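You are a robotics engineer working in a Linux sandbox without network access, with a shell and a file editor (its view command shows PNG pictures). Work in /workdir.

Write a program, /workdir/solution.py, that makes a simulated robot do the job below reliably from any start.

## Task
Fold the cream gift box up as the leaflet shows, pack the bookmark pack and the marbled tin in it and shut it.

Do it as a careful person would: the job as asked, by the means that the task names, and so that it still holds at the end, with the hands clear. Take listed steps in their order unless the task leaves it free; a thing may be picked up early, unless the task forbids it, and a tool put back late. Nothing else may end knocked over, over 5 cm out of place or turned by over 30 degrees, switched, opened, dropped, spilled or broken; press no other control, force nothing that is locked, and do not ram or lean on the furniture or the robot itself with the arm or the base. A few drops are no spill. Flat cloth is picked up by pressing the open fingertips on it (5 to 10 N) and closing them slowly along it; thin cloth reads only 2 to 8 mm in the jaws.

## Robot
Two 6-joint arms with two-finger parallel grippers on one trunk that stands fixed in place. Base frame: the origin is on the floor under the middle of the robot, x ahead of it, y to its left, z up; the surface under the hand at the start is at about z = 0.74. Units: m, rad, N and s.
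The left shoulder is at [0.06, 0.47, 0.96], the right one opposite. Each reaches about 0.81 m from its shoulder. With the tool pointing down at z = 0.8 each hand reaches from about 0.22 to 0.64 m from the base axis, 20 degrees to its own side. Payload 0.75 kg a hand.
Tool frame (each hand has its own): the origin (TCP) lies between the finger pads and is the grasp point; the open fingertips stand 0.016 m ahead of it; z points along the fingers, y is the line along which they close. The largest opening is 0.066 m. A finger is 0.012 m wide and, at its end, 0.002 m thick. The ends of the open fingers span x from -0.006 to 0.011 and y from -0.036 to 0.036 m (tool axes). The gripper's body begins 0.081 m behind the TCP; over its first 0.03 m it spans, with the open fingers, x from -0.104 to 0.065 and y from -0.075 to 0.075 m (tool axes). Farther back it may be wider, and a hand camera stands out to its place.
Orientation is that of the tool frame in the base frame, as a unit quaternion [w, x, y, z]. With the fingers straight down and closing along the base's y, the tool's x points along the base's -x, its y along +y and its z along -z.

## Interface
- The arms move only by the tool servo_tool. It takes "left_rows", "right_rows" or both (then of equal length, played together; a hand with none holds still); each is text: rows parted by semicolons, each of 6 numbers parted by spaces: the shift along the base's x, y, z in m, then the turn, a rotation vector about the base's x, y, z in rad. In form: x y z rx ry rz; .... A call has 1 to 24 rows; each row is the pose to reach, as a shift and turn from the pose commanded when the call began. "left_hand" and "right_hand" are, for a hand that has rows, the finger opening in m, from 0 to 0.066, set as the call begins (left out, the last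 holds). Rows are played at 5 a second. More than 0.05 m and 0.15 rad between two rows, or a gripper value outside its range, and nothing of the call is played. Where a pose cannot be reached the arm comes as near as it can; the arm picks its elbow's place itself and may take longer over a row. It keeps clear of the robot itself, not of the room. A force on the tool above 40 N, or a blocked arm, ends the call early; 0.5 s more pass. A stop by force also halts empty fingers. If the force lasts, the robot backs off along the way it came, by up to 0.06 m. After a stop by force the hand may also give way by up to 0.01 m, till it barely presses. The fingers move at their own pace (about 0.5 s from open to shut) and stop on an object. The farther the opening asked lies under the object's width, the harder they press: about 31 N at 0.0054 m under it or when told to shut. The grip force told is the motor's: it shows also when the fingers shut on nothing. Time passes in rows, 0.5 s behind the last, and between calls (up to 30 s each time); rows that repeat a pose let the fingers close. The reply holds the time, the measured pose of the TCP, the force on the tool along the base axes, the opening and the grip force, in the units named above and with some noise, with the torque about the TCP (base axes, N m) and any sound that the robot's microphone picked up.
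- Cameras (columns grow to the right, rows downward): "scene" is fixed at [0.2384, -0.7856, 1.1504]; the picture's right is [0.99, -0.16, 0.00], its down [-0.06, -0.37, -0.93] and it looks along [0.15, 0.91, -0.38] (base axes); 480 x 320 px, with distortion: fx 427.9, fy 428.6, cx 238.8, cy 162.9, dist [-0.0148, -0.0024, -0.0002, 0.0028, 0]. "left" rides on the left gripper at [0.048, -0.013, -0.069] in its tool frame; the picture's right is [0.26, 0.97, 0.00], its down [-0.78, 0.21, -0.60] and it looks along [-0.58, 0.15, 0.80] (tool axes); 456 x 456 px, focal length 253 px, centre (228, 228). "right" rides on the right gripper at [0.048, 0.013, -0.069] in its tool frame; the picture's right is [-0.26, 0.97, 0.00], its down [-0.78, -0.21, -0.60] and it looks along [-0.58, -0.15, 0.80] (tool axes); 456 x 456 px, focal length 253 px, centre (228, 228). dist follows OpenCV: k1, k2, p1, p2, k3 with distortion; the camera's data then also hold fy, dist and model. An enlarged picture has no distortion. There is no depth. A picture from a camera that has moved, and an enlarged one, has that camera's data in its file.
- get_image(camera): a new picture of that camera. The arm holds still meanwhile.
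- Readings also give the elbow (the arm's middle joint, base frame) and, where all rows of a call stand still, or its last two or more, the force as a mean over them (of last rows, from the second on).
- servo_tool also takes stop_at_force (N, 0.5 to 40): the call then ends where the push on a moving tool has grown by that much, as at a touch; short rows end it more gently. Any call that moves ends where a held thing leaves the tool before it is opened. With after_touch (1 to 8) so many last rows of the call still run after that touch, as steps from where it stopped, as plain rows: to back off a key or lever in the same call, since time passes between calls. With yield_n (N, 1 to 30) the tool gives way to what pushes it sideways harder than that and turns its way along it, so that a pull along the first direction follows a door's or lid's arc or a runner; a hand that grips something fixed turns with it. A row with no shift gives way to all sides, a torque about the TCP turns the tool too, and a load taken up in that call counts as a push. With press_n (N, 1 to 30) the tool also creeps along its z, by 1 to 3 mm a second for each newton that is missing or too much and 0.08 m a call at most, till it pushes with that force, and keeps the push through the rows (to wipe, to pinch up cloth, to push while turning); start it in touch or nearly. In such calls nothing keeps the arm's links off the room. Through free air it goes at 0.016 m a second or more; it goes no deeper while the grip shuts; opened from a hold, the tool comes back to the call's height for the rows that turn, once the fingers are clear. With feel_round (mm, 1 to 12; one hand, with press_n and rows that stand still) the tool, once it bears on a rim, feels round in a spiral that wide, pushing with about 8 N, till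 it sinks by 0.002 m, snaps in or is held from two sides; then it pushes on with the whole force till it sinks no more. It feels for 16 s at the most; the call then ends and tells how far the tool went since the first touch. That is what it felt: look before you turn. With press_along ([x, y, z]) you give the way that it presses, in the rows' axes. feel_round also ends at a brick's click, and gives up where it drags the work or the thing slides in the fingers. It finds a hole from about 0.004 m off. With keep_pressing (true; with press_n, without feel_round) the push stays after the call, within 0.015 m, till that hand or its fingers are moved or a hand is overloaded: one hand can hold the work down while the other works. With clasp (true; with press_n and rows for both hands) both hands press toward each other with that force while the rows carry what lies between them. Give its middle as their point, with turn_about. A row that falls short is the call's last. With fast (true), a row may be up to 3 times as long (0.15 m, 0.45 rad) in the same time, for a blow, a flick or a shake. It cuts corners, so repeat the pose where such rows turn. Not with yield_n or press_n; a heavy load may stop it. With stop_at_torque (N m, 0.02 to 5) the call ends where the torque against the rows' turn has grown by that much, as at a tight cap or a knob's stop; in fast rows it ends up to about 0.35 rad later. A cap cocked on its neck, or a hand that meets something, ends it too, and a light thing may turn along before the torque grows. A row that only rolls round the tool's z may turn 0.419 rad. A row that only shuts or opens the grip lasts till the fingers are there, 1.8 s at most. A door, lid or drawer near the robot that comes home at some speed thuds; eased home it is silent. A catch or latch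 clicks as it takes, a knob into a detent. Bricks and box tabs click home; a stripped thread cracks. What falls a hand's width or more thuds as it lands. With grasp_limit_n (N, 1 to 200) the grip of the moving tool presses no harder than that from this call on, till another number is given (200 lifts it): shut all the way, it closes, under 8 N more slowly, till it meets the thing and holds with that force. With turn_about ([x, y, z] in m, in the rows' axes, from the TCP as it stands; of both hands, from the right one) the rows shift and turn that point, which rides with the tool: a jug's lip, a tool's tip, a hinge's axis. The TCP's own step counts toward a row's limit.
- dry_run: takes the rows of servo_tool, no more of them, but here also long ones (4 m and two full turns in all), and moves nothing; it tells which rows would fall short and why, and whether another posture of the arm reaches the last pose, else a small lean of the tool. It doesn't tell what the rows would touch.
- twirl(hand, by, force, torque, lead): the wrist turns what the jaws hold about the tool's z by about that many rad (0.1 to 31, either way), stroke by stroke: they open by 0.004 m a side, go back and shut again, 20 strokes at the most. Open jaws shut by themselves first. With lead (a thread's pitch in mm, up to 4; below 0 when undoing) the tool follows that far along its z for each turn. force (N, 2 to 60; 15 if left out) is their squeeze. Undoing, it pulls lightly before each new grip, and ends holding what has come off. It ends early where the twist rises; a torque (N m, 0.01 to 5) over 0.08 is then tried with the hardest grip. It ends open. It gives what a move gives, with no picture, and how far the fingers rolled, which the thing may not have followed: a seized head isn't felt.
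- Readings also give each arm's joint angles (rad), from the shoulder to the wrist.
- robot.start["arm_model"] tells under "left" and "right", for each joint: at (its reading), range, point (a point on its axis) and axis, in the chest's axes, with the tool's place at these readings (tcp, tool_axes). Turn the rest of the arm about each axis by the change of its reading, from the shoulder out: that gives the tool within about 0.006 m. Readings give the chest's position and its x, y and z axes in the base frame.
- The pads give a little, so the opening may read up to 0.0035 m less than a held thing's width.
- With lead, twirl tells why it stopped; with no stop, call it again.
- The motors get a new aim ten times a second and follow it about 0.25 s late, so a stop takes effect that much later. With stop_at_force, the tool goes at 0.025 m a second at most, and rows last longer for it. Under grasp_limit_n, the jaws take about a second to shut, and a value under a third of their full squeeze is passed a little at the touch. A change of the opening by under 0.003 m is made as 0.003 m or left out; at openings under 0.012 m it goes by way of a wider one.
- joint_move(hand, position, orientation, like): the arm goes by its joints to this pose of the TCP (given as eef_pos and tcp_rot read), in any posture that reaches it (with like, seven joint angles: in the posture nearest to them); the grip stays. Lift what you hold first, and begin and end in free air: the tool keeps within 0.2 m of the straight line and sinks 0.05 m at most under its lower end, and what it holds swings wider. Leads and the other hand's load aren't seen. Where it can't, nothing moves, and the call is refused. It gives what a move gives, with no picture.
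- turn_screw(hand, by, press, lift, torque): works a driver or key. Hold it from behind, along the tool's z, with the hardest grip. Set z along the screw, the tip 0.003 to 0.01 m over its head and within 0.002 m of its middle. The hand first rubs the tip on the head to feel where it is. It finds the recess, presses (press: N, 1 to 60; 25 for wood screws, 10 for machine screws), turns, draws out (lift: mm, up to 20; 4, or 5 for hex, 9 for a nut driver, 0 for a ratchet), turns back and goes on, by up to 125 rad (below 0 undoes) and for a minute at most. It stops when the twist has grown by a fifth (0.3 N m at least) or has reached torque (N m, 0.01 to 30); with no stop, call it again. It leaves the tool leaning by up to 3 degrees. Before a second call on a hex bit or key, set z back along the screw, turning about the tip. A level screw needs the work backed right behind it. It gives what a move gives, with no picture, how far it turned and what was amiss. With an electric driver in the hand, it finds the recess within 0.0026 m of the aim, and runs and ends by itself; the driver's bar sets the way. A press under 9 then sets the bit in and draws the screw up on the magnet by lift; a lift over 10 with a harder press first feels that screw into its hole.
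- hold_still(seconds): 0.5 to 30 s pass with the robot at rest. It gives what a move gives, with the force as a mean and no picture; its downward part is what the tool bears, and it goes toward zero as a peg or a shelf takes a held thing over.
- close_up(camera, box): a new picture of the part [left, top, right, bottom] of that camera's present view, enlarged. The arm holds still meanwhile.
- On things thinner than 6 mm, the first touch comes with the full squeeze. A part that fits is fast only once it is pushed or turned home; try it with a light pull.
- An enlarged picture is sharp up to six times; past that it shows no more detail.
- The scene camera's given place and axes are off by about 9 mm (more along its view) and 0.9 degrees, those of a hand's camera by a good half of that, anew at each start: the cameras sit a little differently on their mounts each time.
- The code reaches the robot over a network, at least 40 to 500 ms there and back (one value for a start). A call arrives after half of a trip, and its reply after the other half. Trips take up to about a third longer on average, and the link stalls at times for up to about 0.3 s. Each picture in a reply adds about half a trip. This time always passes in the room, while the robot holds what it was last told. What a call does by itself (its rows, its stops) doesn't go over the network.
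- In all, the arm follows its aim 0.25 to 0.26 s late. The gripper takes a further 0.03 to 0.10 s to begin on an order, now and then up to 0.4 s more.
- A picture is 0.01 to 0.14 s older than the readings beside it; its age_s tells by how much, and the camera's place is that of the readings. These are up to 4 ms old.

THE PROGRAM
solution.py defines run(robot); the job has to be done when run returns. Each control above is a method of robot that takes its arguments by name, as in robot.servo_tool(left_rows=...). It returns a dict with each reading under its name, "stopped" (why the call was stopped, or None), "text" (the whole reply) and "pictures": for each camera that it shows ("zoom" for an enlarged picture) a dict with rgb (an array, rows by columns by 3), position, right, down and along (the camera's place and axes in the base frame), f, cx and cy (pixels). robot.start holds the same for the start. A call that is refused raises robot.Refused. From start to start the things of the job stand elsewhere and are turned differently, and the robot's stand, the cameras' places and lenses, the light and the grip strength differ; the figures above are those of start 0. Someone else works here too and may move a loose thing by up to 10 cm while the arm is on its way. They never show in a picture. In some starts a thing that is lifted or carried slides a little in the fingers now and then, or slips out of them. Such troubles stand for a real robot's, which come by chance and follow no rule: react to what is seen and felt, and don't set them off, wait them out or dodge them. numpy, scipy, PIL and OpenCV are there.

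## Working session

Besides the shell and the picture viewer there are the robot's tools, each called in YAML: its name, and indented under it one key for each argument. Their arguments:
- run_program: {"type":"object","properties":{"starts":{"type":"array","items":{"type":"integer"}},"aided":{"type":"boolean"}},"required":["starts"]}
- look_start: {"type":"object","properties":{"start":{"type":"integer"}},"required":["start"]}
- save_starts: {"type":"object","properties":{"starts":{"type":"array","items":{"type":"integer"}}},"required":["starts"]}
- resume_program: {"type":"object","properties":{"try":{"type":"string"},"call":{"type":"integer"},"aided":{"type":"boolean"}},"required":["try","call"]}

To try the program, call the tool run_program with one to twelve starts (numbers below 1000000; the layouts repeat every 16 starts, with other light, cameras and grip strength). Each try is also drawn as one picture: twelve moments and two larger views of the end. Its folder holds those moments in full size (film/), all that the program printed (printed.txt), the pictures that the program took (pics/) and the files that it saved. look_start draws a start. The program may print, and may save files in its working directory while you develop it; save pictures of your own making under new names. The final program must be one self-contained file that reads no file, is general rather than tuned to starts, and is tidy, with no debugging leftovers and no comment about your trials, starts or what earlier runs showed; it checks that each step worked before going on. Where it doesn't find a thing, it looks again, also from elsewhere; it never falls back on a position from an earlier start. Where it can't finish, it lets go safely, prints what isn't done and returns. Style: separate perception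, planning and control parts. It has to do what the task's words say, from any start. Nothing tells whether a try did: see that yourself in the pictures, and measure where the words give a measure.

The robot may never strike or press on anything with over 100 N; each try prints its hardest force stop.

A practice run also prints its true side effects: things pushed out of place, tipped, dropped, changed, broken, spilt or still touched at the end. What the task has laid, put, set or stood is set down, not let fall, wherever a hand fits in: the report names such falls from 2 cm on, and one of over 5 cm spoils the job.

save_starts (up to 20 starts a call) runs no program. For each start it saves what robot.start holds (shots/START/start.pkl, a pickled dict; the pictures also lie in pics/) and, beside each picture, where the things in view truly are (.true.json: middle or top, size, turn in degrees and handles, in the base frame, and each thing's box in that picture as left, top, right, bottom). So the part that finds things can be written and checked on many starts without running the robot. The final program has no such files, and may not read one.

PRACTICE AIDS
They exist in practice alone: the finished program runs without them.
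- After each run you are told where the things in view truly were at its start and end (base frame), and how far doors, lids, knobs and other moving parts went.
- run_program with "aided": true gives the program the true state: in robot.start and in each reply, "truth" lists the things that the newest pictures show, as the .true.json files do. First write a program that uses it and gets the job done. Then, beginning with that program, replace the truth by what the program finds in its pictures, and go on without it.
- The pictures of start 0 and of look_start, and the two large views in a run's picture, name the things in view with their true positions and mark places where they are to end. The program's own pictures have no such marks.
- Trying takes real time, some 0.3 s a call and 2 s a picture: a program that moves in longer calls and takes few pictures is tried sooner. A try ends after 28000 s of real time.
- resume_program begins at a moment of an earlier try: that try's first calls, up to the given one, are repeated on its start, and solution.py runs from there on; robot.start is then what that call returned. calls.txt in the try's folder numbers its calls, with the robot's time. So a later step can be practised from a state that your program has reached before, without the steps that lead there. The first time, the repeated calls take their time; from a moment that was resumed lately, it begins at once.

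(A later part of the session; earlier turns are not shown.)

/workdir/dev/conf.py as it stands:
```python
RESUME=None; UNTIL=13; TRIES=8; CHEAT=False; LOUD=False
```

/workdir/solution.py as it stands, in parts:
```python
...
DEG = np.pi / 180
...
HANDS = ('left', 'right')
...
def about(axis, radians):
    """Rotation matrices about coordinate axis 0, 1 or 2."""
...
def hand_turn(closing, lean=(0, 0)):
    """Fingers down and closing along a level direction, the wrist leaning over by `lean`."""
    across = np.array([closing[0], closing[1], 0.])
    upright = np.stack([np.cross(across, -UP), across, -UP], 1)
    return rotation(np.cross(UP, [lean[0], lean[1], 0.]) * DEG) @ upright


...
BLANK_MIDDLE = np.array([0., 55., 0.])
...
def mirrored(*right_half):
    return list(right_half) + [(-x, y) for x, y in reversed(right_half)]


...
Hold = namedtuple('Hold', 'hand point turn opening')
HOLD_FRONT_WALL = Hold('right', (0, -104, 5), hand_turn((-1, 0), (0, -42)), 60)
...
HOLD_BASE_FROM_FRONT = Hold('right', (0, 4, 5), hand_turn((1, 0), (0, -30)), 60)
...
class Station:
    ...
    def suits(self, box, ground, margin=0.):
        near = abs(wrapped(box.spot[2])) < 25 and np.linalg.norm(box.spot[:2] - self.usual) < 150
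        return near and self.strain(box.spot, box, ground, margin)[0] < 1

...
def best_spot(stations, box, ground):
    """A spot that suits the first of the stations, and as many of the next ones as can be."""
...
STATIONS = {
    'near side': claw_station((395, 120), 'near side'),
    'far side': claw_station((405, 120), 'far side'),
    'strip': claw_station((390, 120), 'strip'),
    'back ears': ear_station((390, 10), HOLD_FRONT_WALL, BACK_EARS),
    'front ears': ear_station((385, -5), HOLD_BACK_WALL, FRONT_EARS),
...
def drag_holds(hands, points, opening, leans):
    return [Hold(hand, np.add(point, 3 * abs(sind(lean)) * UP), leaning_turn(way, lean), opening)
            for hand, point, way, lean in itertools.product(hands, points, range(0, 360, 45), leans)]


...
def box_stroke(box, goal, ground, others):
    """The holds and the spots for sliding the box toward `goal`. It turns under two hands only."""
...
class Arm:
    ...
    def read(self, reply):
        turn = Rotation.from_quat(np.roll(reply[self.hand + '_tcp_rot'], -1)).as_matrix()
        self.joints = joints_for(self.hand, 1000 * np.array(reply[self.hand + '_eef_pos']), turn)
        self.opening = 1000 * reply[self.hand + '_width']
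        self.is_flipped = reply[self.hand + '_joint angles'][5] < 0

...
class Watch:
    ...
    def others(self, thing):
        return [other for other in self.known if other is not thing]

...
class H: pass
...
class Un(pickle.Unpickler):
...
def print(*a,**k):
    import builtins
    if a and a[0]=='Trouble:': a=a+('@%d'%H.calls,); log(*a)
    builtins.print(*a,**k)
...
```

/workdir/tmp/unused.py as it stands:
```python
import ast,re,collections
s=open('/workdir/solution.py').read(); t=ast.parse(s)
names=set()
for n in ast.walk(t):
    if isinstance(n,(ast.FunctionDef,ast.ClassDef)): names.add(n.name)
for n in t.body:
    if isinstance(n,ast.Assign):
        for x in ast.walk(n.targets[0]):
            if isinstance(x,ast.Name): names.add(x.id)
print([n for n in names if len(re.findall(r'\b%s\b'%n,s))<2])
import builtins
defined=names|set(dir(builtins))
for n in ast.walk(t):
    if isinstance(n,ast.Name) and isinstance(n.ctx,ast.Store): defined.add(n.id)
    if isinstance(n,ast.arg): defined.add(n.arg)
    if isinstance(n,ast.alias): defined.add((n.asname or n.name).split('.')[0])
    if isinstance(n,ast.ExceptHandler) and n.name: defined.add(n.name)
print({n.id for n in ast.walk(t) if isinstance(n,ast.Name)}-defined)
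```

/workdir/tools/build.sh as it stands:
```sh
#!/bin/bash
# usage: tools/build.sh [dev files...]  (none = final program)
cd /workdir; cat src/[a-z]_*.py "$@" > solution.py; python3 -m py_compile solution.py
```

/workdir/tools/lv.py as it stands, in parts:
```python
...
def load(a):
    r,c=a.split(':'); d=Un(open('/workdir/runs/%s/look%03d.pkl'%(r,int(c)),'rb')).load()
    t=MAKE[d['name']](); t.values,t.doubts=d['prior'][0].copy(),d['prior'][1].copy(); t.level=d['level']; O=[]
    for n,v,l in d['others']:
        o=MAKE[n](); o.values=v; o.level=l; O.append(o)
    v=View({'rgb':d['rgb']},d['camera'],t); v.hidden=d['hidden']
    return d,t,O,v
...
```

```bash
cd /workdir && sed -n 255,346p src/d_planning.py; ls -t tmp/*.py | head -10
```

```text
def ear_station(usual, hold, names):
    aims = [ear_aim(EARS[name], angle) for name in names for angle in range(0, 161, 20)]
    return held_station(usual, hold, EARS[names[0]].hand, aims)


BACK_EARS, FRONT_EARS = ('near back ear', 'far back ear'), ('near front ear', 'far front ear')
STATIONS = {
    'near side': claw_station((395, 120), 'near side'),
    'far side': claw_station((405, 120), 'far side'),
    'strip': claw_station((390, 120), 'strip'),
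    'back ears': ear_station((390, 10), HOLD_FRONT_WALL, BACK_EARS),
    'front ears': ear_station((385, -5), HOLD_BACK_WALL, FRONT_EARS),
    'front': held_station((390, 40), HOLD_BASE_FROM_BEHIND, 'right',
                          [midline_aim((-175, 5), -40), midline_aim((-63, 17), 5)]),
    'near wing': claw_station((400, 20), 'near wing'),
    'far wing': claw_station((400, 20), 'far wing'),
    'flap': claw_station((400, 20), 'flap'),
    'back': held_station((400, 20), HOLD_BASE_FROM_FRONT, 'left', [wing_aim(0, 0), wing_aim(80, 8)]),
    'pack': Station((390, 0), [('right', aim((x, 0, 8), hand_turn((1, 0), (0, lean))))
                               for x, lean in ((-33, 0), (32, -10))], [(-50, 0, 0), (50, 0, 0)]),
    'shut': held_station((400, 20), HOLD_RIM_LOW, 'left', [lid_aim(34, 0, 85, 42, gap=25), lowering_aim(180)])}


def route(start, shift, turn, pivot):
    """Spots along which a thing's point `pivot` shifts, and the thing turns about it."""
    parts = np.linspace(0, 1, 2 + int(max(np.linalg.norm(shift) / 15, abs(turn) / 3.5)))
    yaws = start[2] + turn * parts
    path = to_world(start, pivot)[0, :2] + np.outer(parts, shift)
    return np.c_[path - (about(2, yaws * DEG) @ pivot)[:, :2], yaws]


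def crowding(box, spots, ground, others):
    """By how much the box lacks room at the spots, all told."""
    points = to_world(spots, box.corners())
    room = np.minimum(ground.clearance(points), points[..., 0] - BODY_FRONT + 30)
    for other in others:
        room = np.minimum(room, np.linalg.norm(points[..., :2] - other.spot[:2], axis=2) - other.radius)
    return excess(15 - np.minimum(room.min(1), ground.support(to_world(spots, BLANK_MIDDLE))[:, 0] - 90)).sum()


def turning_place(box, turn, ground, others):
    """Where the middle of the blank has room to turn between the two hands, and which way round."""
    middle = to_world(box.spot, BLANK_MIDDLE)[0, :2]

    def cost(option):
        place, way = option
        spots = route(box.spot + np.r_[place - middle, 0], np.zeros(2), way, BLANK_MIDDLE)[::2]
        return crowding(box, spots, ground, others) + .5 * np.linalg.norm(place - [380, 30]) + .3 * abs(way)

    places, ways = grid(range(340, 481, 20), range(-30, 171, 20)), (turn, turn - 360 * np.sign(turn))
    return min(itertools.product(places, ways), key=cost)


def stroke_worth(hold, spots, ground):
    """How many of the spots a hand can follow as it presses on a thing, and how easily."""
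    strains = strain(hold.hand, [pressing(hold)], spots, ground, body_margin=15)
    tips = np.add(hold.point, np.outer([-.5, .5], hold.opening * hold.turn[:, 1]))
    strains += excess(10 - ground.support(to_world(spots, tips)).min(1))
    axes, origin = frame_of(spots)
    joints = joints_for(hold.hand, axes @ pressing(hold).tcp + origin, axes @ hold.turn)
    strains[1:] += abs(np.diff(joints, axis=0)).max(1) > 1
    count = np.argmax(np.r_[strains, 1] > 0)
    return count, .5 * hold.turn[2, 2] ** 2 - joints[:max(count, 1), 1].max() - .1 * abs(joints[0, 5])


def one_handed_stroke(holds, spots, ground):
    """The hold that takes a thing farthest along the spots, and how far."""
    best = max(holds, key=lambda hold: stroke_worth(hold, spots, ground))
    return [best], stroke_worth(best, spots, ground)[0]


def two_handed_stroke(holds, spots, ground):
    """A hold for each hand, well apart so that they can turn the thing, and how far they take it."""
    rated = sorted(((stroke_worth(hold, spots, ground), hold) for hold in holds), key=lambda pair: pair[0])
    best_at = {(hold.hand, *hold.point[:2]): (worth, hold) for worth, hold in rated}
    options = [((0, 0), [])]
    for (left_worth, left), (right_worth, right) in itertools.product(best_at.values(), repeat=2):
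        balls = [HAND_BALLS[:, :3] @ hold.turn.T + pressing(hold).tcp for hold in (left, right)]
        gaps = np.linalg.norm(balls[0][:, None] - balls[1], axis=2) - HAND_BALLS[:, 3] - HAND_BALLS[:, 3:]
        if (left.hand, right.hand) == HANDS and gaps.min() > 45:
            apart = (to_world(spots, left.point) - to_world(spots, right.point))[:, 0]
            count = min(left_worth[0], right_worth[0], np.argmax(np.r_[apart[:, 1], 0] < 90))
            options.append(((count, left_worth[1] + right_worth[1] + np.linalg.norm(apart[0]) / 400), [left, right]))
    (count, _), pair = max(options, key=lambda option: option[0])
    return pair, count


def drag_holds(hands, points, opening, leans):
    return [Hold(hand, np.add(point, 3 * abs(sind(lean)) * UP), leaning_turn(way, lean), opening)
            for hand, point, way, lean in itertools.product(hands, points, range(0, 360, 45), leans)]


tmp/e4.py
tmp/sc1.py
tmp/t1.py
tmp/e3.py
tmp/e2.py
tmp/mv1.py
tmp/e1.py
tmp/cl1.py
tmp/fs1.py
tmp/fg2.py
```

```bash
cd /workdir && cat tmp/e4.py; grep -n "def bring" -A40 src/g_skills.py
```

```text
import sys; sys.path.insert(0,'/workdir/tools')
from ed import *
sub('d','''(1, -2)), FOLD_OVER[-1][-1])''','''(1, -2)), Fold(84, 70, 20, 33, 2.5, 22, 44, (0, -2)))''')
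117:    def bring(self, name):
118-        """Slides the box to where the next piece of work can be done. Tells whether it had to."""
119-        box, ground = self.box, self.watch.ground
120-        stations = list(STATIONS.values())[list(STATIONS).index(name):]
121-        if stations[0].suits(box, ground):
122-            return False
123-        goal = best_spot(stations[:5], box, ground)
124-        at_goal = lambda: (np.linalg.norm(goal[:2] - box.spot[:2]) < 8
125-                           and abs(wrapped(goal[2] - box.spot[2])) <= SLIGHT_TURN)
126-        if at_goal():
127-            return False
128-        self.slide(box, lambda: box_stroke(box, goal, ground, self.watch.others(box)),
129-                   lambda: at_goal() or stations[0].suits(box, ground, 6))
130-        return True
131-
132-    def _stroke(self, thing, holds, spots):
133-        force = 5. if thing is self.box else 7.
134-        over = lambda spot, stages: {hold.hand: [pressing(hold, press).shifted(height * UP).at(spot)
135-                                                 for height, press in stages] for hold in holds}
136-        openings = {hold.hand: hold.opening for hold in holds}
137-        self.motion.move(over(thing.spot, [(7, 0), (0, 0), (0, force)]), openings, step=25)
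138-        thing.doubts[:3] = TOUCHED
139-        paths = {hold.hand: dragging(hold, np.vstack([thing.spot, spots]), force) for hold in holds}
140-        self.motion.move(paths, step=22, turn_step=4, lead=.8)
141-        self.motion.move({hand: path[-1:] for hand, path in paths.items()}, hold=1, lead=0)
142-        thing.values[:3] = spots[-1]
143-        self.motion.move(over(spots[-1], [(0, 0), (12, 0)]))
144-        self.motion.move(over(spots[-1], [(HOVER + 30, 0)]), {hold.hand: WIDE for hold in holds})
145-
146-
```

```bash
cd /workdir && cat tmp/t1.py; grep -n "class Ground" -A40 src/*.py | head -70; grep -n "def slide" -A25 src/g_skills.py
```

```text
import pickle,sys,os
os.chdir('/workdir/runs/078_start102')
src=open('/workdir/solution.py').read()
g={'__name__':'x'}; exec(src,g); globals().update({k:v for k,v in g.items() if not k.startswith('__')})
H.robot=None; del print
job,_,_=Un(open('ck07f.pkl','rb')).load()
box=job.box; print(box.spot)
goal=best_spot(list(STATIONS.values())[5:10],box,job.watch.ground); print(goal)
for k in range(6):
    holds,spots=box_stroke(box,goal,job.watch.ground,job.watch.others(box))
    print([(h.hand,h.point) for h in holds],len(spots),spots[-1] if len(spots) else None)
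    if len(spots): box.values[:3]=spots[-1]
97:    def slide(self, thing, next_stroke, has_arrived):
98-        """Presses on a thing and slides it, stroke by stroke."""
99-        for _ in range(9):
100-            if has_arrived():
101-                return
102-            holds, spots = next_stroke()
103-            if not len(spots):
104-                raise Trouble('no hand can slide the %s' % thing.name)
105-            first = holds[0]
106-            self.approach(first.hand, pressing(first).raised(HOVER), thing=thing)
107-            for hold in holds[1:]:
108-                self.travel(hold.hand, pressing(hold).raised(HOVER).at(thing.spot))
109-            self._stroke(thing, holds, spots)
110-            if not self.watch.look(first.hand, thing):
111-                self.park(OTHER_HAND[first.hand])
112-                self.inspect(first.hand, thing)
113-            for hold in holds[1:]:
114-                self.park(hold.hand)
115-        raise Trouble('the %s does not slide' % thing.name)
116-
117-    def bring(self, name):
118-        """Slides the box to where the next piece of work can be done. Tells whether it had to."""
119-        box, ground = self.box, self.watch.ground
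120-        stations = list(STATIONS.values())[list(STATIONS).index(name):]
121-        if stations[0].suits(box, ground):
122-            return False
```

```bash
cd /workdir && cat > tmp/t2.py <<'EOF'
import pickle,sys,os
os.chdir('/workdir/runs/078_start102')
src=open('/workdir/solution.py').read()
g={'__name__':'x'}; exec(src,g); globals().update({k:v for k,v in g.items() if not k.startswith('__')})
H.robot=None; del print
job,_,_=Un(open('ck07f.pkl','rb')).load()
box=job.box; print(box.spot, box.values[3:].round())
def old(box):
    holds = [HOLD_FRONT_WALL] if box['front'] < 5 else [HOLD_BASE_FROM_FRONT]
    return holds + [Hold('left', (0, y, 3.5), hand_turn((1, 0), (0, lean)), 40) for y in (150, 190) for lean in (0, 15) if box['back'] < 5]
def new(box):
    return drag_holds(HANDS, [(x, y, 3) for x, y in mirrored((45, 0), (55, 190))], 16, (-12, 0, 12))
def new2(box):
    return drag_holds(HANDS, [(0, 0, 3),(0,190,3)], 16, (-25,-12, 0, 12,25))
for nm,f in (('old',old),('new',new),('union',lambda b: old(b)+new(b)),('new2',lambda b: old(b)+new2(b))):
    g['turning_holds']=f
    for yaw in (-90,-60,-40,-25,25,40,60,90):
        mid=np.array([390,70]); sp=np.r_[mid-(about(2,yaw*DEG)@BLANK_MIDDLE)[:2],yaw]
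        box.values[:3]=sp
        goal=best_spot(list(STATIONS.values())[5:10],box,job.watch.ground)
        out=[]
        for k in range(6):
            if STATIONS['front'].suits(box,job.watch.ground,6): out.append('OK'); break
            holds,spots=box_stroke(box,goal,job.watch.ground,job.watch.others(box))
            if not len(spots): out.append('none'); break
            box.values[:3]=spots[-1]; out.append('%d:%.0f'%(len(holds),spots[-1][2]))
        print(nm,yaw,out,flush=True)
EOF
time python3 tmp/t2.py
```

```text
[459.64307925  53.60299154  91.75951776] [24. 11.  1. -0. -0.  1. 74. 87. 87. -0. 84. 86. 85. -0.]
old -90 ['1:-90', '1:-90', '1:-90', '1:-90', '1:-90', '1:-90']
old -60 ['2:-37', '1:-37', '1:-37', '1:-37', '1:-37', '1:-37']
old -40 ['2:-37', '1:-37', '1:-37', '1:-37', '1:-37', '1:-37']
old -25 ['2:0', 'OK']
old 25 ['2:0', 'OK']
old 40 ['1:40', '1:40', '1:40', '1:40', '1:40', '1:40']
old 60 ['1:60', '1:60', '1:60', '1:60', '1:60', '1:60']
old 90 ['1:90', '1:90', '1:90', '1:90', '1:90', '1:90']
new -90 ['2:0', 'OK']
new -60 ['2:0', 'OK']
new -40 ['2:0', 'OK']
new -25 ['2:0', 'OK']
new 25 ['2:0', 'OK']
new 40 ['2:0', 'OK']
new 60 ['2:0', 'OK']
new 90 ['1:90', '1:90', '1:90', '1:90', '1:90', '1:90']
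union -90 ['2:0', 'OK']
union -60 ['2:0', 'OK']
union -40 ['2:0', 'OK']
union -25 ['2:0', 'OK']
union 25 ['2:0', 'OK']
union 40 ['2:0', 'OK']
union 60 ['2:0', 'OK']
union 90 ['1:90', '1:90', '1:90', '1:90', '1:90', '1:90']
new2 -90 ['1:-90', '1:-90', '1:-90', '1:-90', '1:-90', '1:-90']
new2 -60 ['2:0', 'OK']
new2 -40 ['2:0', 'OK']
new2 -25 ['2:0', 'OK']
new2 25 ['2:0', 'OK']
new2 40 ['2:0', 'OK']
new2 60 ['1:60', '1:60', '1:60', '1:60', '1:60', '1:60']
new2 90 ['1:90', '1:90', '1:90', '1:90', '1:90', '1:90']
real	0m37.020s
user	0m35.775s
sys	0m1.218s
```

```bash
cd /workdir && tools/build.sh && python3 tmp/unused.py; awk 'length>120' solution.py | head; grep -nE "open\(|np\.load|imread|pickle|truth|start[0-9]|TODO|debug" solution.py; wc -l solution.py; head -30 solution.py
```

```text
['__getitem__']
set()
2309 solution.py
"""Folds the gift box, packs the bookmark pack and the tin in it, and shuts it.

Lengths are in mm and forces in N. Joint angles are in rad, all other angles in degrees.
A spot is (x, y, yaw) on the table. In the box's own frame x runs along the front wall,
y from the front wall to the lid and z up from the table.

The parts: geometry, shapes of the things, perception, planning, control, skills, the job.
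"""
import copy
import functools
import itertools
import re
from collections import namedtuple

import cv2
import numpy as np
from scipy import ndimage
from scipy.optimize import least_squares
from scipy.spatial.transform import Rotation


class Trouble(Exception):
    """A step did not go as planned."""


# ======================================================================================
# Geometry
# ======================================================================================

DEG = np.pi / 180
```

run_program:
  starts: [117,118,119,120,121,122,123,124,125,126,127,128]

```text
start 117: the program ran to its end; ended at 917 s after 520 calls; force stops 0; side effects: none; picture: runs/081_start117/film.png
truly, at the start (base frame, m): cream gift box middle [0.522, 0.221, 0.741], turned -16.0 degrees; bookmark pack middle [0.48, -0.01, 0.749], turned -91.0 degrees; cream gift box inside top [0.523, 0.223, 0.743], turned -16.0 degrees; marbled tin middle [0.35, 0.049, 0.75], turned -18.0 degrees; cream gift box left back ear middle [0.436, 0.339, 0.741], turned to 0.0 degrees (shut 90.0, open 0.0); cream gift box left side middle [0.411, 0.252, 0.741], turned to 0.0 degrees (shut 90.0, open 0.0); cream gift box inner wall middle [0.484, 0.083, 0.741], turned to -0.0 degrees (shut 90.0, open 0.0); cream gift box left lid wing middle [0.469, 0.421, 0.741], turned to 0.0 degrees (shut 90.0, open 0.0); cream gift box wall top middle [0.491, 0.109, 0.741], turned to -0.0 degrees (shut 90.0, open 0.0); cream gift box left front ear middle [0.387, 0.163, 0.741], turned to -0.0 degrees (shut 90.0, open 0.0); cream gift box back wall middle [0.547, 0.308, 0.741], turned to -0.0 degrees (shut 90.0, open 0.0); cream gift box front wall middle [0.498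, 0.134, 0.741], turned to -0.0 degrees (shut 90.0, open 0.0); cream gift box lid middle [0.569, 0.39, 0.741], turned to -0.0 degrees (shut 90.0, open 0.0); cream gift box lid flap middle [0.591, 0.468, 0.741], turned to 0.0 degrees (shut 90.0, open 0.0); cream gift box right front ear middle [0.608, 0.102, 0.741], turned to -0.0 degrees (shut 90.0, open 0.0); cream gift box right back ear middle [0.657, 0.277, 0.741], turned to 0.0 degrees (shut 90.0, open 0.0)
truly, at the end (base frame, m): cream gift box middle [0.381, -0.028, 0.741], turned -5.0 degrees; bookmark pack middle [0.347, -0.023, 0.752], turned -5.0 degrees; cream gift box inside top [0.381, -0.026, 0.743], turned -5.0 degrees; cream gift box wall top middle [0.375, -0.091, 0.789], turned to 86.8 degrees (shut 90.0, open 0.0); cream gift box front wall middle [0.375, -0.095, 0.765], turned to 89.4 degrees (shut 90.0, open 0.0); cream gift box inner wall middle [0.375, -0.087, 0.766], turned to 92.3 degrees (shut 90.0, open 0.0); cream gift box lid flap middle [0.376, -0.083, 0.768], turned to 86.3 degrees (shut 90.0, open 0.0); cream gift box right front ear middle [0.437, -0.097, 0.765], turned to 89.6 degrees (shut 90.0, open 0.0); cream gift box left back ear middle [0.321, 0.041, 0.765], turned to 89.5 degrees (shut 90.0, open 0.0); cream gift box back wall middle [0.387, 0.039, 0.765], turned to 87.4 degrees (shut 90.0, open 0.0); cream gift box lid middle [0.381, -0.021, 0.788], turned to 93.3 degrees (shut 90.0, open 0.0); cream gift box left lid wing middle [0.294, -0.016, 0.77], turned to 90.6 degrees (shut 90.0, open 0.0); cream gift box left side middle [0.289, -0.02, 0.765], turned to 89.3 degrees (shut 90.0, open 0.0); cream gift box right back ear middle [0.451, 0.029, 0.765], turned to 89.4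 degrees (shut 90.0, open 0.0); cream gift box right lid wing middle [0.465, -0.031, 0.77], turned to 97.5 degrees (shut 90.0, open 0.0); cream gift box right side middle [0.472, -0.036, 0.765], turned to 89.3 degrees (shut 90.0, open 0.0)
truly, parts that move: cream gift box left back ear turns from 90 (shut) to 0 (open) degrees: 0 at the start, -21.3 to 162.8 on the way, 89.5 at the end; cream gift box left side turns from 90 (shut) to 0 (open) degrees: 0 at the start, 0 to 143.8 on the way, 89.3 at the end; cream gift box inner wall turns from 90 (shut) to 0 (open) degrees: -0 at the start, -1.2 to 108.6 on the way, 92.3 at the end; cream gift box left lid wing turns from 90 (shut) to 0 (open) degrees: 0 at the start, 0 to 161 on the way, 90.6 at the end; cream gift box wall top turns from 90 (shut) to 0 (open) degrees: -0 at the start, -0.1 to 98 on the way, 86.8 at the end; cream gift box left front ear turns from 90 (shut) to 0 (open) degrees: -0 at the start, -21.4 to 152.4 on the way, 89.6 at the end; cream gift box back wall turns from 90 (shut) to 0 (open) degrees: -0 at the start, -4.8 to 90.5 on the way, 87.4 at the end; cream gift box front wall turns from 90 (shut) to 0 (open) degrees: -0 at the start, -0.2 to 91.9 on the way, 89.4 at the end
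The box is folded, packed and shut.

start 118: the program ran to its end; ended at 810 s after 518 calls; force stops 0; side effects: none; picture: runs/081_start118/film.png
truly, at the start (base frame, m): cream gift box middle [0.478, 0.05, 0.741], turned -28.0 degrees; bookmark pack middle [0.584, -0.241, 0.749], turned 134.0 degrees; cream gift box inside top [0.479, 0.051, 0.743], turned -28.0 degrees; marbled tin middle [0.423, -0.223, 0.75], turned -40.0 degrees; cream gift box left side middle [0.376, 0.104, 0.741], turned to 0.0 degrees (shut 90.0, open 0.0); cream gift box left front ear middle [0.333, 0.022, 0.742], turned to 0.0 degrees (shut 90.0, open 0.0); cream gift box left back ear middle [0.419, 0.183, 0.741], turned to 0.0 degrees (shut 90.0, open 0.0); cream gift box inner wall middle [0.41, -0.077, 0.742], turned to -0.0 degrees (shut 90.0, open 0.0); cream gift box right front ear middle [0.536, -0.086, 0.741], turned to -0.0 degrees (shut 90.0, open 0.0); cream gift box wall top middle [0.423, -0.053, 0.742], turned to -0.0 degrees (shut 90.0, open 0.0); cream gift box front wall middle [0.435, -0.03, 0.742], turned to 0.0 degrees (shut 90.0, open 0.0); cream gift box back wall middle [0.52, 0.13, 0.741], turned to 0.0 degrees (shut 90.0, open 0.0); cream gift box left lid wing middle [0.469, 0.256, 0.741], turned to 0.0 degrees (shut 90.0, open 0.0); cream gift box lid middle [0.56, 0.205, 0.741], turned to 0.0 degrees (shut 90.0, open 0.0); cream gift box right side middle [0.58, -0.004, 0.741], turned to -0.0 degrees (shut 90.0, open 0.0); cream gift box right back ear middle [0.622, 0.075, 0.741], turned to 0.0 degrees (shut 90.0, open 0.0)
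truly, at the end (base frame, m): cream gift box middle [0.375, -0.013, 0.741], turned -1.0 degrees; bookmark pack middle [0.344, -0.012, 0.752], turned 179.0 degrees; cream gift box inside top [0.375, -0.011, 0.743], turned -1.0 degrees; cream gift box wall top middle [0.374, -0.076, 0.789], turned to 83.2 degrees (shut 90.0, open 0.0); cream gift box front wall middle [0.374, -0.08, 0.765], turned to 89.4 degrees (shut 90.0, open 0.0); cream gift box inner wall middle [0.374, -0.072, 0.766], turned to 95.9 degrees (shut 90.0, open 0.0); cream gift box lid flap middle [0.374, -0.068, 0.764], turned to 84.7 degrees (shut 90.0, open 0.0); cream gift box left back ear middle [0.311, 0.052, 0.765], turned to 89.7 degrees (shut 90.0, open 0.0); cream gift box back wall middle [0.376, 0.055, 0.765], turned to 87.5 degrees (shut 90.0, open 0.0); cream gift box right back ear middle [0.441, 0.049, 0.765], turned to 89.4 degrees (shut 90.0, open 0.0); cream gift box lid middle [0.375, -0.006, 0.786], turned to 95.0 degrees (shut 90.0, open 0.0); cream gift box left side middle [0.283, -0.011, 0.765], turned to 89.7 degrees (shut 90.0, open 0.0); cream gift box left lid wing middle [0.288, -0.006, 0.768], turned to 88.7 degrees (shut 90.0, open 0.0); cream gift box right lid wing middle [0.461, -0.009, 0.768], turned to 94.1 degrees (shut 90.0, open 0.0); cream gift box right side middle [0.466, -0.014, 0.765], turned to 89.7 degrees (shut 90.0, open 0.0)
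truly, parts that move: cream gift box left side turns from 90 (shut) to 0 (open) degrees: 0 at the start, 0 to 146.5 on the way, 89.7 at the end; cream gift box left front ear turns from 90 (shut) to 0 (open) degrees: 0 at the start, -27.9 to 152.4 on the way, 89.6 at the end; cream gift box left back ear turns from 90 (shut) to 0 (open) degrees: 0 at the start, -27.9 to 163.3 on the way, 89.7 at the end; cream gift box inner wall turns from 90 (shut) to 0 (open) degrees: -0 at the start, -1.3 to 109 on the way, 95.9 at the end; cream gift box right front ear turns from 90 (shut) to 0 (open) degrees: -0 at the start, -19.8 to 148.2 on the way, 89.6 at the end; cream gift box wall top turns from 90 (shut) to 0 (open) degrees: -0 at the start, -0.1 to 98.2 on the way, 83.2 at the end; cream gift box front wall turns from 90 (shut) to 0 (open) degrees: 0 at the start, -0.7 to 91 on the way, 89.4 at the end; cream gift box back wall turns from 90 (shut) to 0 (open) degrees: 0 at the start, -9 to 90.5 on the way, 87.5 at the end
The box is folded, packed and shut.

start 119: the program ran to its end; ended at 965 s after 607 calls; force stops 0; side effects: none; picture: runs/081_start119/film.png
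truly, at the start (base frame, m): cream gift box middle [0.532, 0.281, 0.741], turned -23.0 degrees; bookmark pack middle [0.537, -0.024, 0.749], turned -117.0 degrees; cream gift box inside top [0.533, 0.283, 0.743], turned -23.0 degrees; marbled tin middle [0.352, 0.087, 0.75], turned -172.0 degrees; cream gift box left side middle [0.426, 0.327, 0.741], turned to 0.0 degrees (shut 90.0, open 0.0); cream gift box left back ear middle [0.462, 0.409, 0.741], turned to 0.0 degrees (shut 90.0, open 0.0); cream gift box left front ear middle [0.39, 0.242, 0.741], turned to -0.0 degrees (shut 90.0, open 0.0); cream gift box inner wall middle [0.475, 0.149, 0.741], turned to -0.0 degrees (shut 90.0, open 0.0); cream gift box left lid wing middle [0.507, 0.486, 0.741], turned to 0.0 degrees (shut 90.0, open 0.0); cream gift box wall top middle [0.486, 0.174, 0.741], turned to -0.0 degrees (shut 90.0, open 0.0); cream gift box back wall middle [0.568, 0.364, 0.741], turned to -0.0 degrees (shut 90.0, open 0.0); cream gift box front wall middle [0.496, 0.198, 0.741], turned to -0.0 degrees (shut 90.0, open 0.0); cream gift box lid middle [0.601, 0.442, 0.741], turned to -0.0 degrees (shut 90.0, open 0.0); cream gift box right front ear middle [0.601, 0.151, 0.741], turned to -0.0 degrees (shut 90.0, open 0.0)
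truly, at the end (base frame, m): cream gift box middle [0.402, -0.029, 0.741], turned 0.0 degrees; bookmark pack middle [0.368, -0.027, 0.752], turned -1.0 degrees; cream gift box inside top [0.402, -0.027, 0.743], turned 0.0 degrees; cream gift box wall top middle [0.402, -0.092, 0.789], turned to 85.7 degrees (shut 90.0, open 0.0); cream gift box front wall middle [0.402, -0.095, 0.765], turned to 89.4 degrees (shut 90.0, open 0.0); cream gift box inner wall middle [0.402, -0.088, 0.766], turned to 93.4 degrees (shut 90.0, open 0.0); cream gift box lid flap middle [0.402, -0.084, 0.766], turned to 85.7 degrees (shut 90.0, open 0.0); cream gift box right front ear middle [0.464, -0.092, 0.765], turned to 89.6 degrees (shut 90.0, open 0.0); cream gift box left back ear middle [0.336, 0.035, 0.765], turned to 89.5 degrees (shut 90.0, open 0.0); cream gift box back wall middle [0.402, 0.039, 0.765], turned to 87.4 degrees (shut 90.0, open 0.0); cream gift box lid middle [0.402, -0.022, 0.787], turned to 94.0 degrees (shut 90.0, open 0.0); cream gift box left side middle [0.31, -0.029, 0.765], turned to 89.4 degrees (shut 90.0, open 0.0); cream gift box left lid wing middle [0.314, -0.024, 0.769], turned to 88.7 degrees (shut 90.0, open 0.0); cream gift box right back ear middle [0.467, 0.035, 0.765], turned to 89.5 degrees (shut 90.0, open 0.0); cream gift box right lid wing middle [0.487, -0.024, 0.769], turned to 95.3 degrees (shut 90.0, open 0.0); cream gift box right side middle [0.493, -0.028, 0.765], turned to 89.4 degrees (shut 90.0, open 0.0)
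truly, parts that move: cream gift box left side turns from 90 (shut) to 0 (open) degrees: 0 at the start, 0 to 145.2 on the way, 89.4 at the end; cream gift box left back ear turns from 90 (shut) to 0 (open) degrees: 0 at the start, -25 to 161.6 on the way, 89.5 at the end; cream gift box left front ear turns from 90 (shut) to 0 (open) degrees: -0 at the start, -25.1 to 151.9 on the way, 89.6 at the end; cream gift box inner wall turns from 90 (shut) to 0 (open) degrees: -0 at the start, -1.4 to 107 on the way, 93.4 at the end; cream gift box left lid wing turns from 90 (shut) to 0 (open) degrees: 0 at the start, 0 to 160.5 on the way, 88.7 at the end; cream gift box wall top turns from 90 (shut) to 0 (open) degrees: -0 at the start, -0.2 to 98.2 on the way, 85.7 at the end; cream gift box back wall turns from 90 (shut) to 0 (open) degrees: -0 at the start, -9.7 to 90.6 on the way, 87.4 at the end; cream gift box front wall turns from 90 (shut) to 0 (open) degrees: -0 at the start, -2.8 to 92.2 on the way, 89.4 at the end
Trouble: stopped in row 3 (right hand): the held thing left the tool; the commanded pose is now the measured one
The box is folded, packed and shut.

start 120: the program ran to its end; ended at 878 s after 492 calls; force stops 0; side effects: none; picture: runs/081_start120/film.png
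truly, at the start (base frame, m): cream gift box middle [0.39, -0.01, 0.741], turned -25.0 degrees; bookmark pack middle [0.311, -0.255, 0.749], turned 165.0 degrees; cream gift box inside top [0.391, -0.008, 0.743], turned -25.0 degrees; marbled tin middle [0.498, -0.228, 0.75], turned -101.0 degrees; cream gift box left side middle [0.286, 0.039, 0.741], turned to 0.0 degrees (shut 90.0, open 0.0); cream gift box back wall middle [0.428, 0.072, 0.741], turned to -0.0 degrees (shut 90.0, open 0.0); cream gift box left back ear middle [0.324, 0.12, 0.741], turned to 0.0 degrees (shut 90.0, open 0.0); cream gift box front wall middle [0.352, -0.092, 0.741], turned to -0.0 degrees (shut 90.0, open 0.0); cream gift box left front ear middle [0.247, -0.045, 0.741], turned to -0.0 degrees (shut 90.0, open 0.0); cream gift box wall top middle [0.34, -0.116, 0.741], turned to -0.0 degrees (shut 90.0, open 0.0); cream gift box right side middle [0.494, -0.058, 0.741], turned to 0.0 degrees (shut 90.0, open 0.0); cream gift box inner wall middle [0.329, -0.14, 0.741], turned to 0.0 degrees (shut 90.0, open 0.0); cream gift box lid middle [0.464, 0.149, 0.741], turned to -0.0 degrees (shut 90.0, open 0.0); cream gift box left lid wing middle [0.371, 0.196, 0.741], turned to 0.0 degrees (shut 90.0, open 0.0); cream gift box right back ear middle [0.532, 0.023, 0.741], turned to 0.0 degrees (shut 90.0, open 0.0); cream gift box right front ear middle [0.455, -0.142, 0.741], turned to -0.0 degrees (shut 90.0, open 0.0)
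truly, at the end (base frame, m): cream gift box middle [0.377, -0.03, 0.741], turned -5.0 degrees; cream gift box inside top [0.377, -0.028, 0.743], turned -5.0 degrees; marbled tin middle [0.412, -0.031, 0.753], turned -47.0 degrees; cream gift box wall top middle [0.371, -0.093, 0.789], turned to 81.4 degrees (shut 90.0, open 0.0); cream gift box front wall middle [0.371, -0.097, 0.765], turned to 89.4 degrees (shut 90.0, open 0.0); cream gift box left front ear middle [0.309, -0.087, 0.765], turned to 89.6 degrees (shut 90.0, open 0.0); cream gift box inner wall middle [0.372, -0.09, 0.766], turned to 97.6 degrees (shut 90.0, open 0.0); cream gift box lid flap middle [0.372, -0.085, 0.771], turned to 87.5 degrees (shut 90.0, open 0.0); cream gift box right front ear middle [0.434, -0.099, 0.765], turned to 89.6 degrees (shut 90.0, open 0.0); cream gift box left back ear middle [0.318, 0.039, 0.765], turned to 89.5 degrees (shut 90.0, open 0.0); cream gift box back wall middle [0.384, 0.037, 0.765], turned to 87.2 degrees (shut 90.0, open 0.0); cream gift box lid middle [0.378, -0.023, 0.789], turned to 92.0 degrees (shut 90.0, open 0.0); cream gift box left lid wing middle [0.291, -0.018, 0.772], turned to 90.0 degrees (shut 90.0, open 0.0); cream gift box left side middle [0.286, -0.021, 0.765], turned to 89.1 degrees (shut 90.0, open 0.0); cream gift box right back ear middle [0.448, 0.027, 0.765], turned to 89.4 degrees (shut 90.0, open 0.0); cream gift box right lid wing middle [0.463, -0.034, 0.772], turned to 94.8 degrees (shut 90.0, open 0.0)
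truly, parts that move: cream gift box left side turns from 90 (shut) to 0 (open) degrees: 0 at the start, 0 to 142.9 on the way, 89.1 at the end; cream gift box back wall turns from 90 (shut) to 0 (open) degrees: -0 at the start, -8.2 to 90.5 on the way, 87.2 at the end; cream gift box left back ear turns from 90 (shut) to 0 (open) degrees: 0 at the start, -19 to 161.1 on the way, 89.5 at the end; cream gift box front wall turns from 90 (shut) to 0 (open) degrees: -0 at the start, -0.2 to 90.9 on the way, 89.4 at the end; cream gift box left front ear turns from 90 (shut) to 0 (open) degrees: -0 at the start, -19 to 153.8 on the way, 89.6 at the end; cream gift box wall top turns from 90 (shut) to 0 (open) degrees: -0 at the start, -0.2 to 98.2 on the way, 81.4 at the end; cream gift box right side turns from 90 (shut) to 0 (open) degrees: 0 at the start, 0 to 143.9 on the way, 89.1 at the end; cream gift box inner wall turns from 90 (shut) to 0 (open) degrees: 0 at the start, -1.4 to 107.5 on the way, 97.6 at the end
The box is folded, packed and shut.

start 121: the program ran to its end; ended at 955 s after 529 calls; force stops 0; side effects: none; picture: runs/081_start121/film.png
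truly, at the start (base frame, m): cream gift box middle [0.414, 0.031, 0.741], turned -13.0 degrees; bookmark pack middle [0.54, -0.27, 0.749], turned -121.0 degrees; cream gift box inside top [0.415, 0.032, 0.743], turned -13.0 degrees; marbled tin middle [0.329, -0.308, 0.75], turned -54.0 degrees; cream gift box left side middle [0.302, 0.056, 0.741], turned to 0.0 degrees (shut 90.0, open 0.0); cream gift box left back ear middle [0.323, 0.144, 0.741], turned to 0.0 degrees (shut 90.0, open 0.0); cream gift box back wall middle [0.435, 0.118, 0.741], turned to -0.0 degrees (shut 90.0, open 0.0); cream gift box left lid wing middle [0.353, 0.228, 0.741], turned to 0.0 degrees (shut 90.0, open 0.0); cream gift box left front ear middle [0.282, -0.034, 0.741], turned to -0.0 degrees (shut 90.0, open 0.0); cream gift box lid middle [0.454, 0.201, 0.741], turned to -0.0 degrees (shut 90.0, open 0.0); cream gift box front wall middle [0.394, -0.057, 0.741], turned to -0.0 degrees (shut 90.0, open 0.0); cream gift box wall top middle [0.388, -0.084, 0.741], turned to -0.0 degrees (shut 90.0, open 0.0); cream gift box inner wall middle [0.382, -0.109, 0.741], turned to 0.0 degrees (shut 90.0, open 0.0); cream gift box right back ear middle [0.547, 0.092, 0.741], turned to 0.0 degrees (shut 90.0, open 0.0); cream gift box right side middle [0.527, 0.005, 0.741], turned to 0.0 degrees (shut 90.0, open 0.0); cream gift box lid flap middle [0.472, 0.28, 0.741], turned to 0.0 degrees (shut 90.0, open 0.0)
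truly, at the end (base frame, m): cream gift box middle [0.372, -0.022, 0.741], turned -4.0 degrees; bookmark pack middle [0.338, -0.019, 0.752], turned -4.0 degrees; cream gift box inside top [0.372, -0.02, 0.743], turned -4.0 degrees; marbled tin middle [0.403, -0.023, 0.753], turned -25.0 degrees; cream gift box wall top middle [0.367, -0.085, 0.789], turned to 83.9 degrees (shut 90.0, open 0.0); cream gift box front wall middle [0.367, -0.088, 0.765], turned to 89.4 degrees (shut 90.0, open 0.0); cream gift box inner wall middle [0.367, -0.081, 0.766], turned to 95.1 degrees (shut 90.0, open 0.0); cream gift box lid flap middle [0.367, -0.077, 0.763], turned to 84.1 degrees (shut 90.0, open 0.0); cream gift box right front ear middle [0.429, -0.09, 0.765], turned to 89.6 degrees (shut 90.0, open 0.0); cream gift box left back ear middle [0.312, 0.047, 0.765], turned to 89.6 degrees (shut 90.0, open 0.0); cream gift box back wall middle [0.377, 0.046, 0.765], turned to 87.6 degrees (shut 90.0, open 0.0); cream gift box lid middle [0.372, -0.015, 0.785], turned to 95.5 degrees (shut 90.0, open 0.0); cream gift box left side middle [0.28, -0.015, 0.765], turned to 89.7 degrees (shut 90.0, open 0.0); cream gift box left lid wing middle [0.285, -0.01, 0.768], turned to 89.1 degrees (shut 90.0, open 0.0); cream gift box right back ear middle [0.442, 0.036, 0.765], turned to 89.7 degrees (shut 90.0, open 0.0); cream gift box right side middle [0.463, -0.029, 0.765], turned to 89.7 degrees (shut 90.0, open 0.0)
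truly, parts that move: cream gift box left side turns from 90 (shut) to 0 (open) degrees: 0 at the start, 0 to 147.7 on the way, 89.7 at the end; cream gift box left back ear turns from 90 (shut) to 0 (open) degrees: 0 at the start, -32.1 to 160.8 on the way, 89.6 at the end; cream gift box back wall turns from 90 (shut) to 0 (open) degrees: -0 at the start, -10.8 to 90.5 on the way, 87.6 at the end; cream gift box left lid wing turns from 90 (shut) to 0 (open) degrees: 0 at the start, 0 to 162.3 on the way, 89.1 at the end; cream gift box left front ear turns from 90 (shut) to 0 (open) degrees: -0 at the start, -32.1 to 151.9 on the way, 89.6 at the end; cream gift box lid turns from 90 (shut) to 0 (open) degrees: -0 at the start, -0.3 to 95.5 on the way, 95.5 at the end; cream gift box front wall turns from 90 (shut) to 0 (open) degrees: -0 at the start, -0.2 to 91.2 on the way, 89.4 at the end; cream gift box wall top turns from 90 (shut) to 0 (open) degrees: -0 at the start, -0 to 98 on the way, 83.9 at the end
The box is folded, packed and shut.

start 122: the program ran to its end; ended at 1070 s after 627 calls; force stops 0; side effects: none; picture: runs/081_start122/film.png
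truly, at the start (base frame, m): cream gift box middle [0.504, 0.131, 0.741], turned 164.0 degrees; bookmark pack middle [0.597, -0.312, 0.749], turned -127.0 degrees; cream gift box inside top [0.504, 0.129, 0.743], turned 164.0 degrees; marbled tin middle [0.619, -0.211, 0.75], turned 50.0 degrees; cream gift box right back ear middle [0.369, 0.077, 0.741], turned to 0.0 degrees (shut 90.0, open 0.0); cream gift box right side middle [0.394, 0.163, 0.741], turned to 0.0 degrees (shut 90.0, open 0.0); cream gift box right lid wing middle [0.354, -0.011, 0.741], turned to 0.0 degrees (shut 90.0, open 0.0); cream gift box lid flap middle [0.433, -0.115, 0.741], turned to 0.0 degrees (shut 90.0, open 0.0); cream gift box back wall middle [0.479, 0.044, 0.741], turned to -0.0 degrees (shut 90.0, open 0.0); cream gift box right front ear middle [0.42, 0.252, 0.741], turned to -0.0 degrees (shut 90.0, open 0.0); cream gift box lid middle [0.456, -0.037, 0.741], turned to -0.0 degrees (shut 90.0, open 0.0); cream gift box front wall middle [0.53, 0.218, 0.741], turned to -0.0 degrees (shut 90.0, open 0.0); cream gift box wall top middle [0.537, 0.243, 0.741], turned to -0.0 degrees (shut 90.0, open 0.0); cream gift box left lid wing middle [0.555, -0.069, 0.741], turned to 0.0 degrees (shut 90.0, open 0.0); cream gift box left back ear middle [0.59, 0.013, 0.741], turned to 0.0 degrees (shut 90.0, open 0.0); cream gift box inner wall middle [0.544, 0.269, 0.741], turned to 0.0 degrees (shut 90.0, open 0.0)
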